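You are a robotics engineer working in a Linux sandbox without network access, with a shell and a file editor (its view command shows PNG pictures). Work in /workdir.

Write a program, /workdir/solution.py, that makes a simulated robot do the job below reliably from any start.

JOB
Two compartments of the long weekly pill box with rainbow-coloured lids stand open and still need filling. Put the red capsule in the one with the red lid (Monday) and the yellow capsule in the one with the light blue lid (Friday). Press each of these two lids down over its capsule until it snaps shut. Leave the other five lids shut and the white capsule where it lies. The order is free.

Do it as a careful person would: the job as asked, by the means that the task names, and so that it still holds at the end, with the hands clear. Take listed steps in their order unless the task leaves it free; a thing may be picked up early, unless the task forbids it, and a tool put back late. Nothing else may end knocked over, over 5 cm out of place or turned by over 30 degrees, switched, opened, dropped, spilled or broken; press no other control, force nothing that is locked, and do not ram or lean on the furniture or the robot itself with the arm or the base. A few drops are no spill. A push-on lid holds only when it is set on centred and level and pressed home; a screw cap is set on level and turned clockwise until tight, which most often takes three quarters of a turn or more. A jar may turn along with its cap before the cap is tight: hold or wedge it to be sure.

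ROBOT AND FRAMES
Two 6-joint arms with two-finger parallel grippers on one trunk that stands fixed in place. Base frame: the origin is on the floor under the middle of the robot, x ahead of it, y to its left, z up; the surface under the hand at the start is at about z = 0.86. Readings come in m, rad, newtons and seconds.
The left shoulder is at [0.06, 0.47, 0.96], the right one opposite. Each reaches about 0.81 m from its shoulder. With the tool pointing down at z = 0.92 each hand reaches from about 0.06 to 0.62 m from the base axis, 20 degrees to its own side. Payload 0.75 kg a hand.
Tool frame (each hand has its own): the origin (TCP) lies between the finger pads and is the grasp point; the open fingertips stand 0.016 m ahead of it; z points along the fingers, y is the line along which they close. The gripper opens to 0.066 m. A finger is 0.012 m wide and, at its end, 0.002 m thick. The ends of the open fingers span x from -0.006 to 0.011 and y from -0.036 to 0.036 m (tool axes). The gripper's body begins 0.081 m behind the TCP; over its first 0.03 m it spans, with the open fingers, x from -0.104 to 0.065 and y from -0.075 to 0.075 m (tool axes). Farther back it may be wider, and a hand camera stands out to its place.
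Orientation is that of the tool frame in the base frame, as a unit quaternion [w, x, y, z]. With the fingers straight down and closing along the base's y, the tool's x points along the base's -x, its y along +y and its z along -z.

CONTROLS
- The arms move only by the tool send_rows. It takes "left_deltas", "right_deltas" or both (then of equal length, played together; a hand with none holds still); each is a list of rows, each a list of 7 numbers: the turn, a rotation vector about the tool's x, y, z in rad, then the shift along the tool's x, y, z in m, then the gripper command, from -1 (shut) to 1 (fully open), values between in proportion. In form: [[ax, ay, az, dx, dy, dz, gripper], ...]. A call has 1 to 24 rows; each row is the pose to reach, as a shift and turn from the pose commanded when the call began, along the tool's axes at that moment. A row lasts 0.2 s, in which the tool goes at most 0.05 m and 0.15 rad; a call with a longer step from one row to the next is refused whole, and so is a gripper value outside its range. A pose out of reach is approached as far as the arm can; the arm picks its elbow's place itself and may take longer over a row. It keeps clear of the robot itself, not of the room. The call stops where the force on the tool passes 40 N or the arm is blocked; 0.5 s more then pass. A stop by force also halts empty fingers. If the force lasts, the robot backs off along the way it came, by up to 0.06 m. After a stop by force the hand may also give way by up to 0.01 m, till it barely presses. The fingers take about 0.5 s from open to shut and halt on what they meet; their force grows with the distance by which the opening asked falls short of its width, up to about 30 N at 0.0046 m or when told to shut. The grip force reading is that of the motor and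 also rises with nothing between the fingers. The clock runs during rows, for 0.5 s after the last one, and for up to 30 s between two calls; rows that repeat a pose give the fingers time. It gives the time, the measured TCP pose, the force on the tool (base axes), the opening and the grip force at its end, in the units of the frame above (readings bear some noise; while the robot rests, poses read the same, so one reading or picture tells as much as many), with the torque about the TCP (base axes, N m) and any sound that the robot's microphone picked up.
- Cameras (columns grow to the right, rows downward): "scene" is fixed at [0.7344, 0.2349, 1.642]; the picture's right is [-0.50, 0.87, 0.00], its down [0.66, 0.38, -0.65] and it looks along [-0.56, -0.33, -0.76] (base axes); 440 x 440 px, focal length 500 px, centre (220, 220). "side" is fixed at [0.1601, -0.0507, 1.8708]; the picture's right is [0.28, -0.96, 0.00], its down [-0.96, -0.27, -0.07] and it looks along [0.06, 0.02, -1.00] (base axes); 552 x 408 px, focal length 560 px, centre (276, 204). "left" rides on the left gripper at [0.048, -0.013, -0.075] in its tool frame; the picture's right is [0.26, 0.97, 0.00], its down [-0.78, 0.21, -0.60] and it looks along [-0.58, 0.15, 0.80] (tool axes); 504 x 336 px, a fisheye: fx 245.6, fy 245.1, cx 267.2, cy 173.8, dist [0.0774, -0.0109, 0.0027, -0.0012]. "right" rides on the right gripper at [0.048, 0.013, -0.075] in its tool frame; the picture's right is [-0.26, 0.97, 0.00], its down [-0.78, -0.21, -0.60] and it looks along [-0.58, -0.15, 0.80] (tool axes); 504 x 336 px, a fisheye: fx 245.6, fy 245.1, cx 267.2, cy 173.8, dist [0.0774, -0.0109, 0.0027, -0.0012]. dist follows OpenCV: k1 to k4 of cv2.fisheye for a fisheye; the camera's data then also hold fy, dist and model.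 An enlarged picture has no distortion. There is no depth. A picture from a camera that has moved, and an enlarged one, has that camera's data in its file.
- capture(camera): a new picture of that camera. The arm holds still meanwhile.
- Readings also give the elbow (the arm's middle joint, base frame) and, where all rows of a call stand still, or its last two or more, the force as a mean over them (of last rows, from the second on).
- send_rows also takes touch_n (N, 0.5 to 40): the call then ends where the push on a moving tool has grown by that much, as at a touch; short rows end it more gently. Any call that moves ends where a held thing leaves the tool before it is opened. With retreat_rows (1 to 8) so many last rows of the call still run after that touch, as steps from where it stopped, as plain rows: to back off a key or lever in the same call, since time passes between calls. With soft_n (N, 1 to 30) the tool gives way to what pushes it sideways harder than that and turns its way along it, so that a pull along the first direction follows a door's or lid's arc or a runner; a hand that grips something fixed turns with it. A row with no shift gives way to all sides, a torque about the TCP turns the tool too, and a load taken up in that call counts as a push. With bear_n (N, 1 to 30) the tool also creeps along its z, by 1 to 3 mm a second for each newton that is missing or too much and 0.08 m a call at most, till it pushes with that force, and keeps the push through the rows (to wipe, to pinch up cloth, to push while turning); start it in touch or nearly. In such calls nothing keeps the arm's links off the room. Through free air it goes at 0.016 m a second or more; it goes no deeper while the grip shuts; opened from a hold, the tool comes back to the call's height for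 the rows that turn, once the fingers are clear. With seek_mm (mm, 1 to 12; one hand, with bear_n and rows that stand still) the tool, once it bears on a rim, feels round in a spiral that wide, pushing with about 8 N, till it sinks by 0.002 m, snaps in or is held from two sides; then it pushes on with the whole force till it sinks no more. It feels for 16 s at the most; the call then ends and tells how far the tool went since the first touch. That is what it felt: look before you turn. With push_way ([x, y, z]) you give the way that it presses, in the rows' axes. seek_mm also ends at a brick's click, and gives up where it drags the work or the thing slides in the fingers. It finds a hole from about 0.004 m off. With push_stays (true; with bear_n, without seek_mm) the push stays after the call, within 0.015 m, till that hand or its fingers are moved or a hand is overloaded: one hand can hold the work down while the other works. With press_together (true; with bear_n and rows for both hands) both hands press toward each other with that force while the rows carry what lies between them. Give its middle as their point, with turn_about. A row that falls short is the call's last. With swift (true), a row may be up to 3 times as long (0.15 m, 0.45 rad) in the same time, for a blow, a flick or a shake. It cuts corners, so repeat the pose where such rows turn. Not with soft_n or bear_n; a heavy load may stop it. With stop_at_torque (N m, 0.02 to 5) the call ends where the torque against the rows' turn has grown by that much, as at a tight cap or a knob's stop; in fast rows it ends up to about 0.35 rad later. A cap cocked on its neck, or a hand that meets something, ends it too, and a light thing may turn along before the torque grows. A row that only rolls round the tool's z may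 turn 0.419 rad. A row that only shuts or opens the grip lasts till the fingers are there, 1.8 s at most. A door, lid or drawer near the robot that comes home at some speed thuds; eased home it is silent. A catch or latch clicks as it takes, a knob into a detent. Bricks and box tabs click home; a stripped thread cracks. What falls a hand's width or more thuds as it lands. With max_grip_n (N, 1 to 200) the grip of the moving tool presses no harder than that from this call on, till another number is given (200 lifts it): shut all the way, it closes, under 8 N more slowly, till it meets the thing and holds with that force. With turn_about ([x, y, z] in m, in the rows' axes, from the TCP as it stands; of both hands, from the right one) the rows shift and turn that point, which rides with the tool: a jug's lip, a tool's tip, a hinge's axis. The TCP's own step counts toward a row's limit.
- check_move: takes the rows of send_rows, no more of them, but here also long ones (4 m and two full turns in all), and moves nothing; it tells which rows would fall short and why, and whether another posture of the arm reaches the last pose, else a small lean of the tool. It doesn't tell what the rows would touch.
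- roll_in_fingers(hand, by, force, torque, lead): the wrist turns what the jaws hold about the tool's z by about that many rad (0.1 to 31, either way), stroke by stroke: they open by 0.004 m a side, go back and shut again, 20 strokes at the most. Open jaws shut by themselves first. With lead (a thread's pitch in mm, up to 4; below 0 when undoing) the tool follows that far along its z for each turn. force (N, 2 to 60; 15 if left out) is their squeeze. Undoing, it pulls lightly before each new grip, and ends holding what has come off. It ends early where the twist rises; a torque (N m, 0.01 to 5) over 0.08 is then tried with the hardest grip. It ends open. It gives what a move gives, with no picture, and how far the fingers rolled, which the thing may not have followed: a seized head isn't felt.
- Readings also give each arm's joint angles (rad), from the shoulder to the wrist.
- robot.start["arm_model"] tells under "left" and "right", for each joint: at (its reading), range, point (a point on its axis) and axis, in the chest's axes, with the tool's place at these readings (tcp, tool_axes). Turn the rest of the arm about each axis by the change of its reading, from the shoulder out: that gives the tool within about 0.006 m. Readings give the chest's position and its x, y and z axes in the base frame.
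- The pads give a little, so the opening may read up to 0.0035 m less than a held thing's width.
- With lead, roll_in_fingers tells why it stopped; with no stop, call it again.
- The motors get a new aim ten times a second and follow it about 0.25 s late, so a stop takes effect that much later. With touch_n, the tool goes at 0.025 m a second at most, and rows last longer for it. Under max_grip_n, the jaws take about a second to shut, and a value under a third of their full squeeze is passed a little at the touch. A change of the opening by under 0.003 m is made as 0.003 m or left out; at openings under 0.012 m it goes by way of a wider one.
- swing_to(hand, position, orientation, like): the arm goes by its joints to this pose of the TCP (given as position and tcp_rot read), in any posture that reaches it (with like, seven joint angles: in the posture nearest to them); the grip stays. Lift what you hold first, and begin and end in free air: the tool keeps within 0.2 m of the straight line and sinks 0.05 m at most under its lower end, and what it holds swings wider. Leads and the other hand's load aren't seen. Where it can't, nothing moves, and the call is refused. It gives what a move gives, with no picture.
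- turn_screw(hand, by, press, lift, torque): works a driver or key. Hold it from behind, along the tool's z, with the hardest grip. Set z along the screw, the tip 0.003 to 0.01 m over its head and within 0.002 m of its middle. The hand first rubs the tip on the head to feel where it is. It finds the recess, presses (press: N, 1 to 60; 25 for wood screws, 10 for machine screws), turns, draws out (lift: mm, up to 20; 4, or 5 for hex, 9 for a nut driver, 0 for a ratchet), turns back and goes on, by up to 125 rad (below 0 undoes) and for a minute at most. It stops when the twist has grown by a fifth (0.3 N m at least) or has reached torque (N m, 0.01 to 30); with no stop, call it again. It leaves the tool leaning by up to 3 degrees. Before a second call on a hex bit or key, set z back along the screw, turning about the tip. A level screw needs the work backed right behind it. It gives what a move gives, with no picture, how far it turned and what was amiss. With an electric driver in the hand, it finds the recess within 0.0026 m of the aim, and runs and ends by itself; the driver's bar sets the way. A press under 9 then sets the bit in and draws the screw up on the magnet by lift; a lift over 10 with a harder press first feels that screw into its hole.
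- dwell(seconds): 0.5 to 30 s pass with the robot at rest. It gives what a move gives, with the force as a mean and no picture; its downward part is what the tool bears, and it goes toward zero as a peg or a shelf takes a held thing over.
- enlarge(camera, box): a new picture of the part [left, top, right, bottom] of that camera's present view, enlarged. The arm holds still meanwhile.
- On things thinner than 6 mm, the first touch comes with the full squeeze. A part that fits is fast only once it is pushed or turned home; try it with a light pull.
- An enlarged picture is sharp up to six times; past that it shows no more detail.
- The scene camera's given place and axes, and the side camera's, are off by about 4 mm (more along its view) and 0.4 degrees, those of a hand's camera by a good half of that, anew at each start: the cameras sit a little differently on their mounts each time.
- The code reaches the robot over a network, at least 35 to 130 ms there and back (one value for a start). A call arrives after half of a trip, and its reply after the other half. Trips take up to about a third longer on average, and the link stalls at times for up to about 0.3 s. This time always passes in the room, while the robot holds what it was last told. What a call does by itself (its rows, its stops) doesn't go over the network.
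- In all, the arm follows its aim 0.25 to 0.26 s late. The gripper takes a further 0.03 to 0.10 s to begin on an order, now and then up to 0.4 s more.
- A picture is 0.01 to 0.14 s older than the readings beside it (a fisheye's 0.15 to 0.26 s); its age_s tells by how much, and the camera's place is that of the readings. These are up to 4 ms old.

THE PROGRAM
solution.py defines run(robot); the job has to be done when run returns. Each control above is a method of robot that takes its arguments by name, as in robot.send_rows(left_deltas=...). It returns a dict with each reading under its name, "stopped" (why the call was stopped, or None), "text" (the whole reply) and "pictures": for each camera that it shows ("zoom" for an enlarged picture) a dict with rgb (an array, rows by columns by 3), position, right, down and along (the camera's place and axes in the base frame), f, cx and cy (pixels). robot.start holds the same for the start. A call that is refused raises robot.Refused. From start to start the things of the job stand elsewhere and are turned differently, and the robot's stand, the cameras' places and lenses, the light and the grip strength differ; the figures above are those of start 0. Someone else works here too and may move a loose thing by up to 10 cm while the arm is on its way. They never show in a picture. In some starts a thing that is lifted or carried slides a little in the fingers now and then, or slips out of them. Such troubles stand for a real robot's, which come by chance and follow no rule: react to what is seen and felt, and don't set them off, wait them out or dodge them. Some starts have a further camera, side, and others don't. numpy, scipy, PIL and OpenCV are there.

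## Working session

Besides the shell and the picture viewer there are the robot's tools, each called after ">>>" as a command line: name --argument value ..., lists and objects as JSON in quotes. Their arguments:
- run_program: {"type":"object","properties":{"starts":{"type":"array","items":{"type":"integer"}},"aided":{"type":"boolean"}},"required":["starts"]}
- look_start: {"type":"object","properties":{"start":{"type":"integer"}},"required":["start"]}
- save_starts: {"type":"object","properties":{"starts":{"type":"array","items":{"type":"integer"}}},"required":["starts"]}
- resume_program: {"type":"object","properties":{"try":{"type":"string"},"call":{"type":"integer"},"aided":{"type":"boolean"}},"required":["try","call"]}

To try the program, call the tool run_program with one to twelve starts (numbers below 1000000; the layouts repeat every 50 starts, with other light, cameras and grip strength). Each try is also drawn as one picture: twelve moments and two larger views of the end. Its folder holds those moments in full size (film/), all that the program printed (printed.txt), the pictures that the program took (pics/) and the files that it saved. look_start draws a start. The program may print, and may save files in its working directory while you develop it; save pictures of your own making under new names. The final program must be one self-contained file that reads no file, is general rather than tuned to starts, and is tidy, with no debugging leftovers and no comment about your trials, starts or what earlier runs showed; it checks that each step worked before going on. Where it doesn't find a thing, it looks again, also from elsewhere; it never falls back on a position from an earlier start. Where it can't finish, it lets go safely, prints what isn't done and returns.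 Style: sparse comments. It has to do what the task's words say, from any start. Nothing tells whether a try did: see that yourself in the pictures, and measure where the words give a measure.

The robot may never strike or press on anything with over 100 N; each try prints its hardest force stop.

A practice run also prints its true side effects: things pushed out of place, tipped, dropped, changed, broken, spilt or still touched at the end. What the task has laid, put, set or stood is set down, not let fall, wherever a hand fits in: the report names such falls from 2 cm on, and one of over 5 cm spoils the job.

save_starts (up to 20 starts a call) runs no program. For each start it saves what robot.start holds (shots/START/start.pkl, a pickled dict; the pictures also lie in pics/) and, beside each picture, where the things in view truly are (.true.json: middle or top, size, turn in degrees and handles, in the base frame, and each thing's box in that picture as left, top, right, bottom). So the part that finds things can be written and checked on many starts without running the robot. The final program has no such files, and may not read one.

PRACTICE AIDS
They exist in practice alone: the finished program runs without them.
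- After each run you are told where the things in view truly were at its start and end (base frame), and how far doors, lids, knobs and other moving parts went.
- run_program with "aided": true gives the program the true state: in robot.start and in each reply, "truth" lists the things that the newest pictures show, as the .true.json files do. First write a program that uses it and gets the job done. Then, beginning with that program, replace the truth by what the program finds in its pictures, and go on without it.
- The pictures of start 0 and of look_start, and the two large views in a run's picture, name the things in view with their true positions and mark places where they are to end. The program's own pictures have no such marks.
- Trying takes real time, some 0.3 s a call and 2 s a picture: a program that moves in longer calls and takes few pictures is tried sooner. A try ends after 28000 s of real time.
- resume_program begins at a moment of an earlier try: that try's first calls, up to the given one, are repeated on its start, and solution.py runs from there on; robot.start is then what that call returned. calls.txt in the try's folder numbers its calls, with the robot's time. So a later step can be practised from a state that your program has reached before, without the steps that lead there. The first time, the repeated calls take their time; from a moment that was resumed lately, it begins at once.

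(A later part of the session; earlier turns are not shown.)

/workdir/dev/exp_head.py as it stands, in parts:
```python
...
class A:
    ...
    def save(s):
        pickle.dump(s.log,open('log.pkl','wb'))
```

View /workdir/dev/check_576977.png

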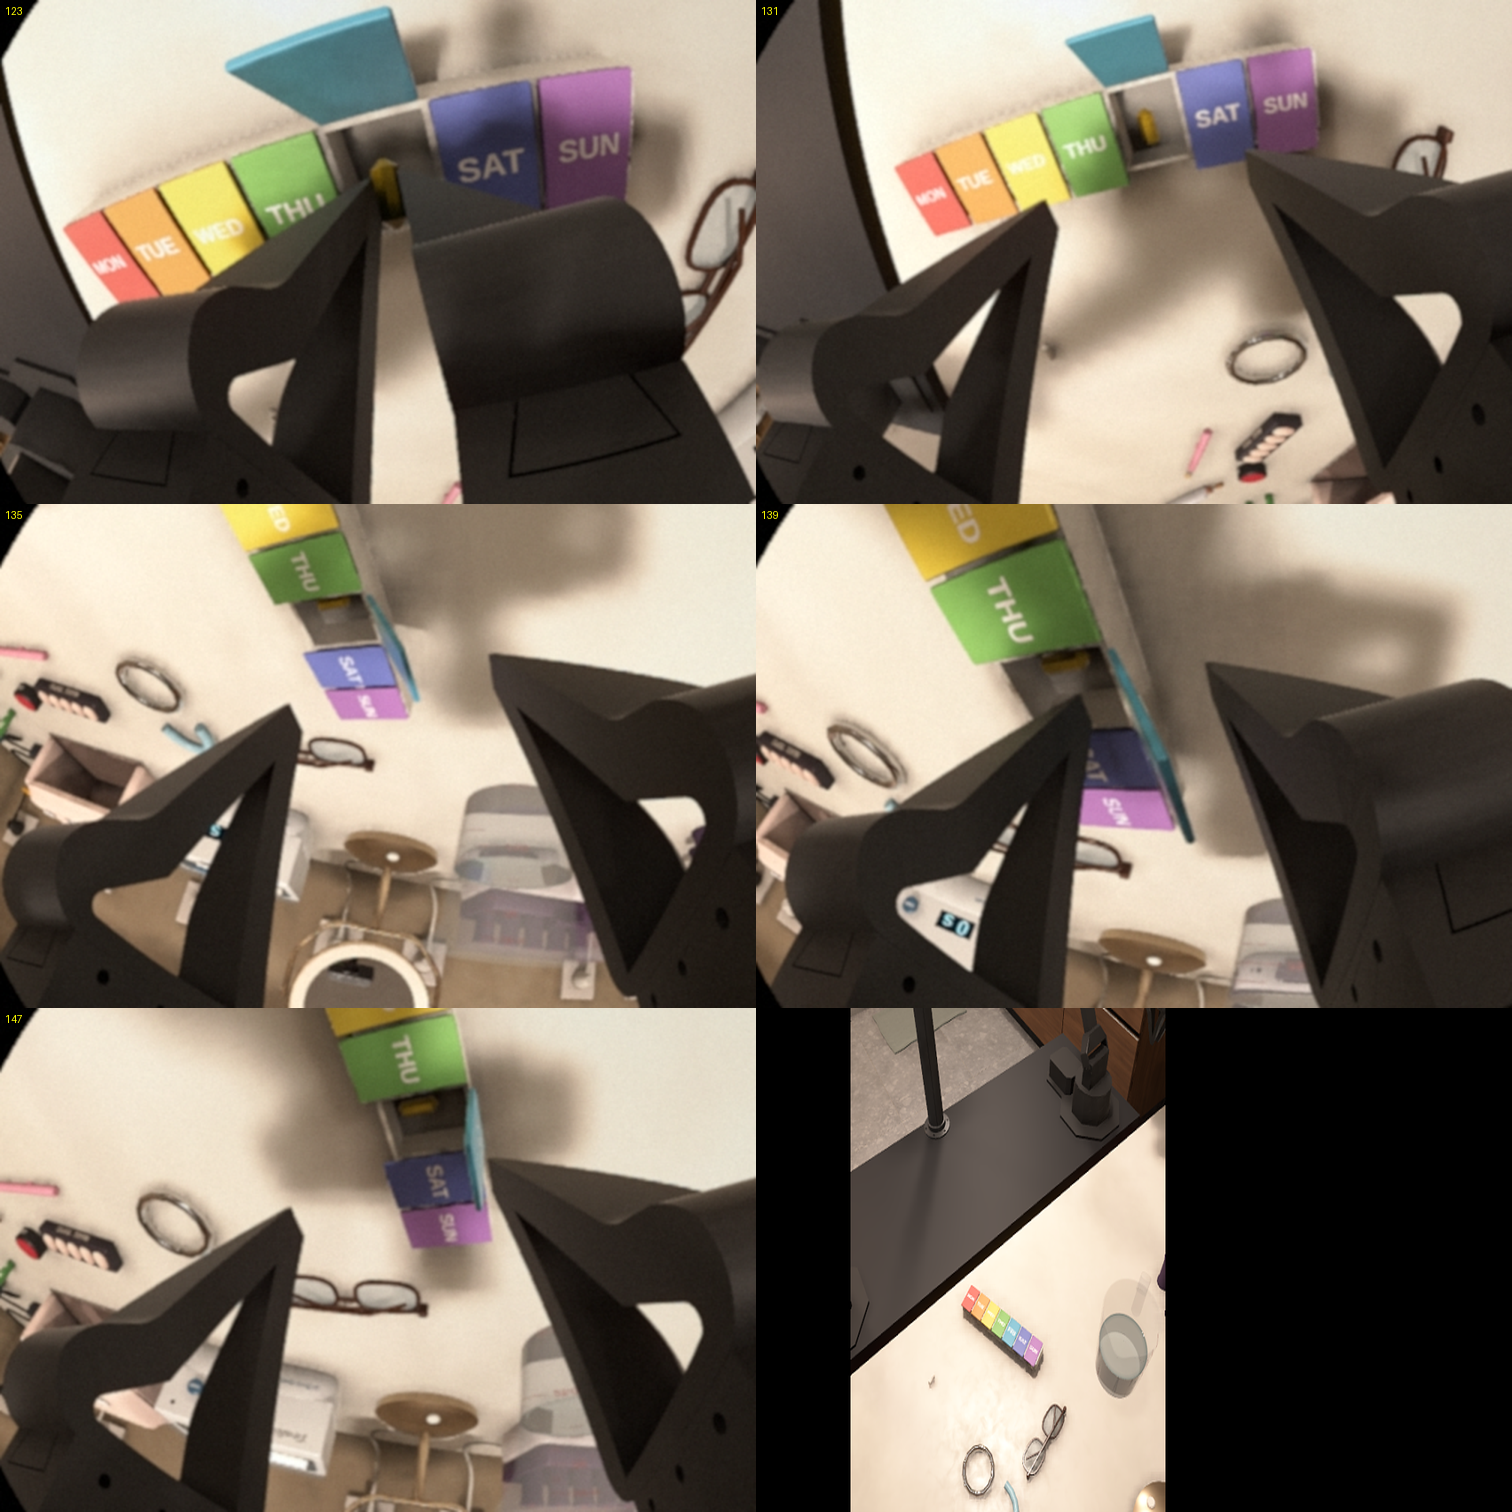

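```bash
cd /workdir; for d in runs/027_*; do cmp -s $d/solution.py solution.py && s=same || s=DIFF; echo "$d $s: $(ls $d/pics/*.png | sed 's/.*_//; s/.png//' | tail -n +5 | cut -c1-2 | sed 's/si/F/; s/sc/F/; s/zo/z/; s/le/L/; s/ri/R/' | tr -d '\n')"; done; grep -n "print(" solution.py; sed -n '/^def run/,$p' solution.py
```

```text
runs/027_start233013 same: FFFFzzLLLLLRRRRRRRRRRRRRRFFFFzzRRRRRRRRRRR
runs/027_start322009 same: FFFFzzLLLLLLLLLLFFFFzzRRRRRRRRRR
runs/027_start531596 same: FFFFzzLLLLLLLRRRFFFFzzRRRRRRRRRR
runs/027_start576977 same: FFFFzLLLLLRRRRRRRRRRFFFFzzzRRRRRRRRRR
runs/027_start680079 same: FFFFzzLLLLLRRRRRRRRRRFFFFzRRRRRRRRRR
runs/027_start727649 same: FFFFzzLLLLLLLLLLFFFFzzRRRRRRRRRRRRR
runs/027_start751423 same: FFFFzzLLLLLRRRRRRRRRRFFFFzzRRRRRRRRRR
runs/027_start765247 same: FFFFzzLLLLLRRRRRRRRRRFFFFzzzRRRRRRRRRR
runs/027_start827094 same: FFFFzzLLLLLLLLLRFFFFzzRRRRRRRRRR
runs/027_start976890 same: FFFFzzRRRRRRRRRRFFFFzzRRRRRRRRRR
1048:                print(f"Setback: {trouble}.")
1064:            print(f"Not done: the {dose.colour} capsule is not in {dose.name}'s compartment, and its lid is open.")
1066:            print(f"Not done: {dose.name}'s lid has not clicked shut.")
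1068:            print(f"{dose.name}: the {dose.colour} capsule is in and the lid has clicked shut.")
def run(robot):
    job, filled = Job(robot), set()
    for dose in DOSES:
        if job.attempt(8, job.fill, dose):
            filled.add(dose)
            job.attempt(4, job.shut, dose)
        elif not job.attempt(3, job.let_go):
            break
    for arm in job.arms:
        job.attempt(3, job.park, arm)
    for dose in DOSES:
        if dose not in filled:
            print(f"Not done: the {dose.colour} capsule is not in {dose.name}'s compartment, and its lid is open.")
        elif dose.day in job.open_days:
            print(f"Not done: {dose.name}'s lid has not clicked shut.")
        else:
            print(f"{dose.name}: the {dose.colour} capsule is in and the lid has clicked shut.")
```

View /workdir/runs/027_start233013/film.png

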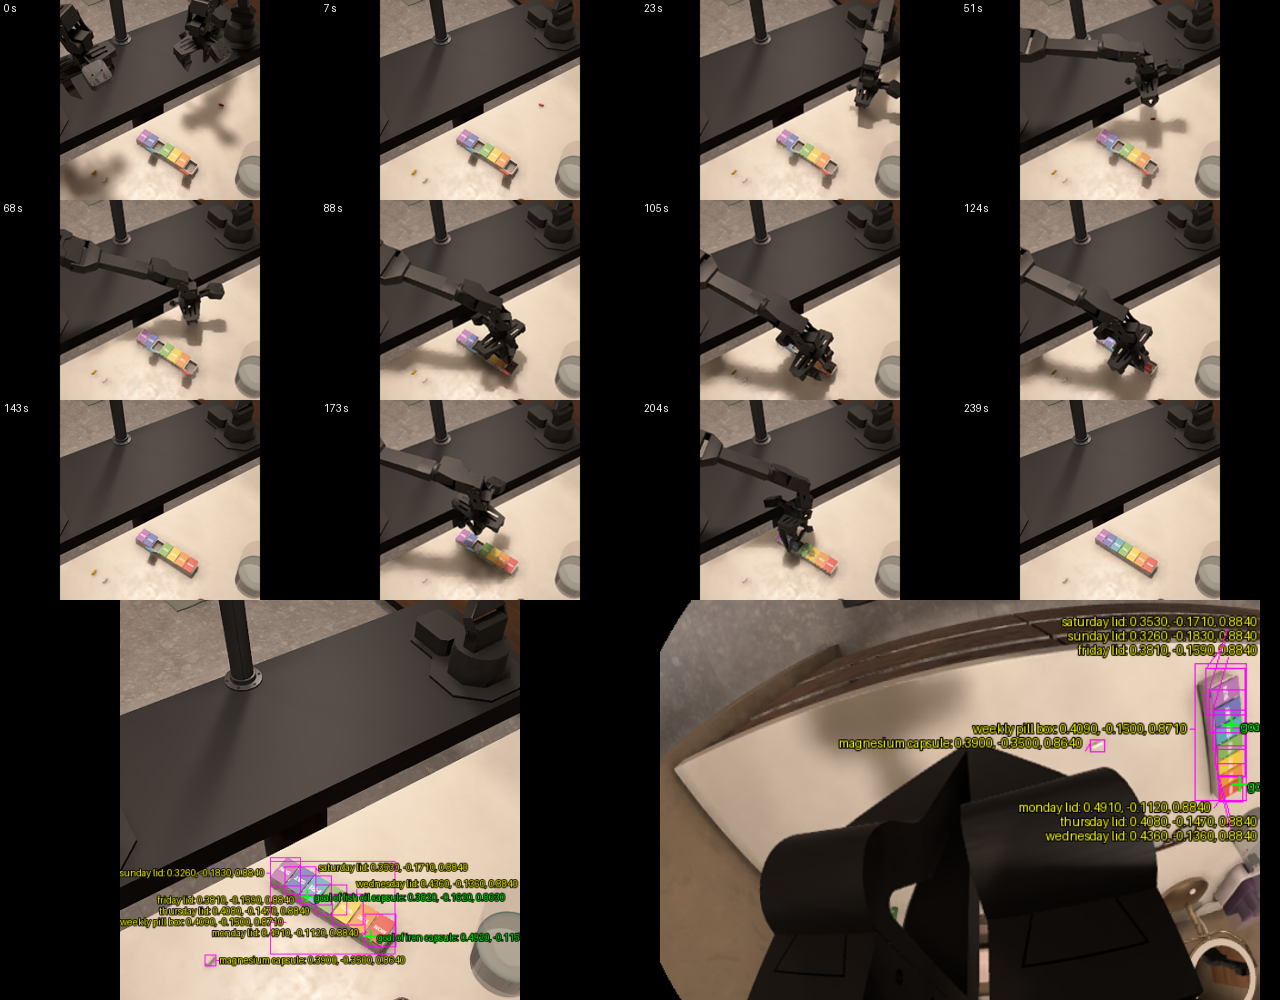

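```bash
cd /workdir; python3 - <<'E'
from PIL import Image, ImageDraw
import glob,os
def sheet(run,sel,out):
    fs=sorted(glob.glob(f'runs/{run}/pics/*_right.png'))[1:]
    fs=fs[sel]
    W,H=378,252
    n=len(fs); cols=4; rows=-(-n//cols)
    im=Image.new('RGB',(W*cols,H*rows))
    for i,f in enumerate(fs):
        a=Image.open(f).convert('RGB').resize((W,H),Image.LANCZOS)
        ImageDraw.Draw(a).text((5,5),os.path.basename(f),fill=(255,0,255))
        im.paste(a,((i%cols)*W,(i//cols)*H))
    im.save(out)
sheet('027_start233013',slice(0,14),'dev/check_233013.png')
sheet('027_start727649',slice(0,13),'dev/check_727649.png')
E
sed -n '/    def shut/,/    def attempt/p' solution.py
```

```text
    def shut(self, dose):
        day = dose.day
        for _ in range(5):
            if day not in self.open_days or self.presses[day] >= 4:
                break
            if self.lids[day] > LEANING_BACK:
                self.swing_lid(day, self.lids[day])
            plan = self.hover(plan_press, self.arms, day, LOOK_OPENING)
            angle = lid_angle(plan.arm.view, self.box, day)
            if angle is not None:
                self.lids[day] = min(angle, WIDE_OPEN)
            if self.lids[day] <= LEANING_BACK:
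                self.press_lid(plan, day)

    def attempt(self, tries, step, *details):
```

View /workdir/dev/check_233013.png

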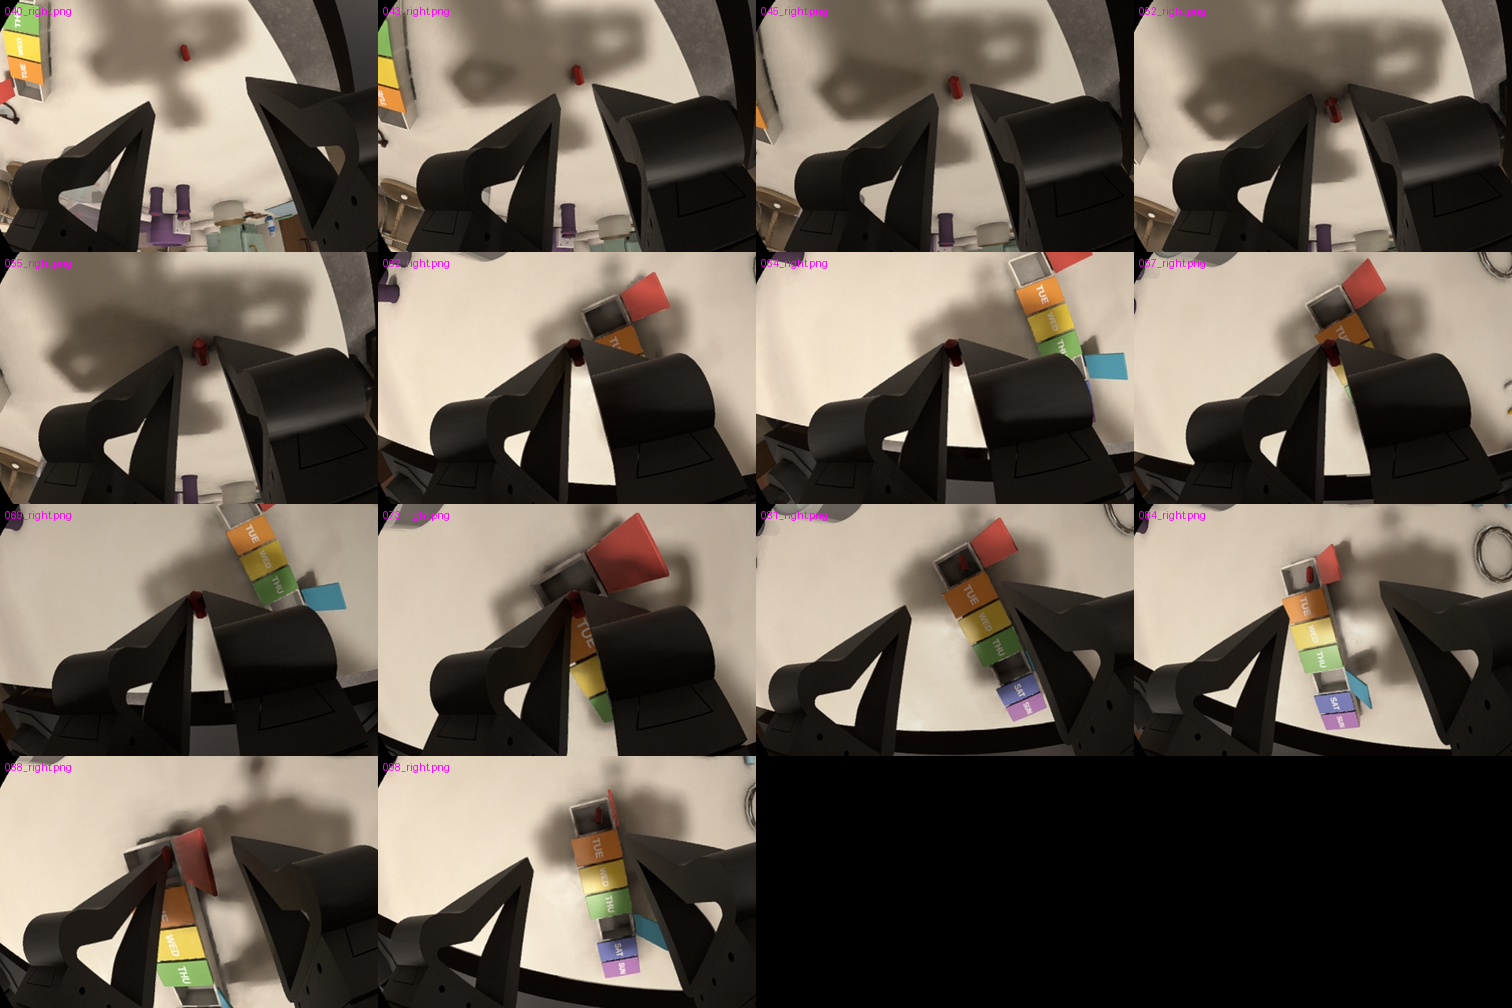

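View /workdir/dev/check_727649.png

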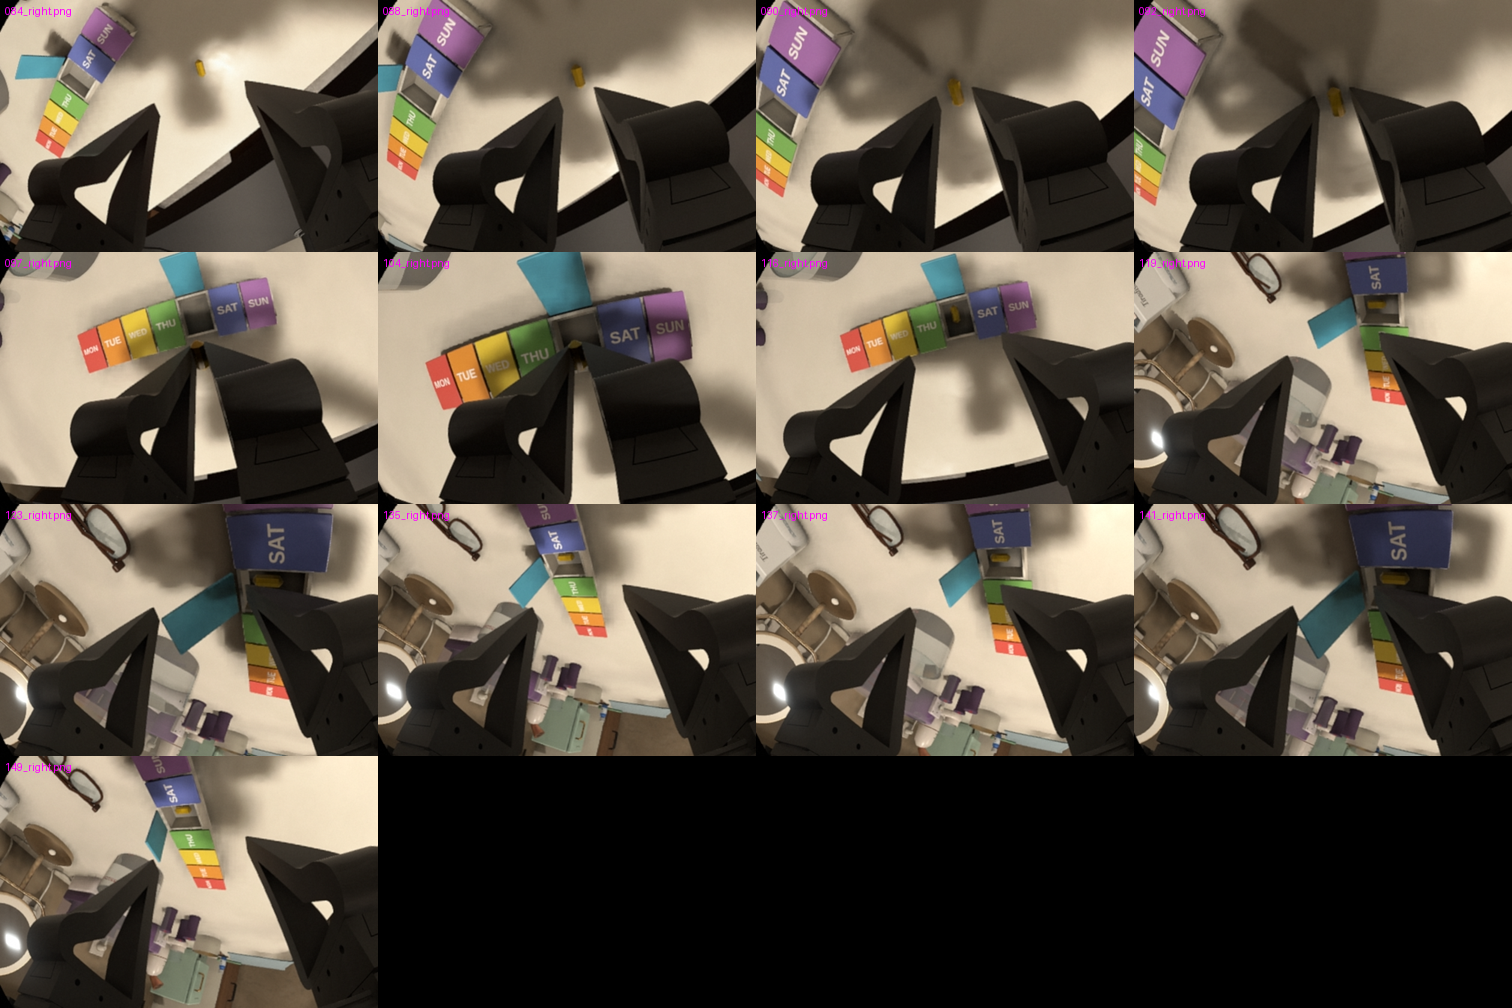

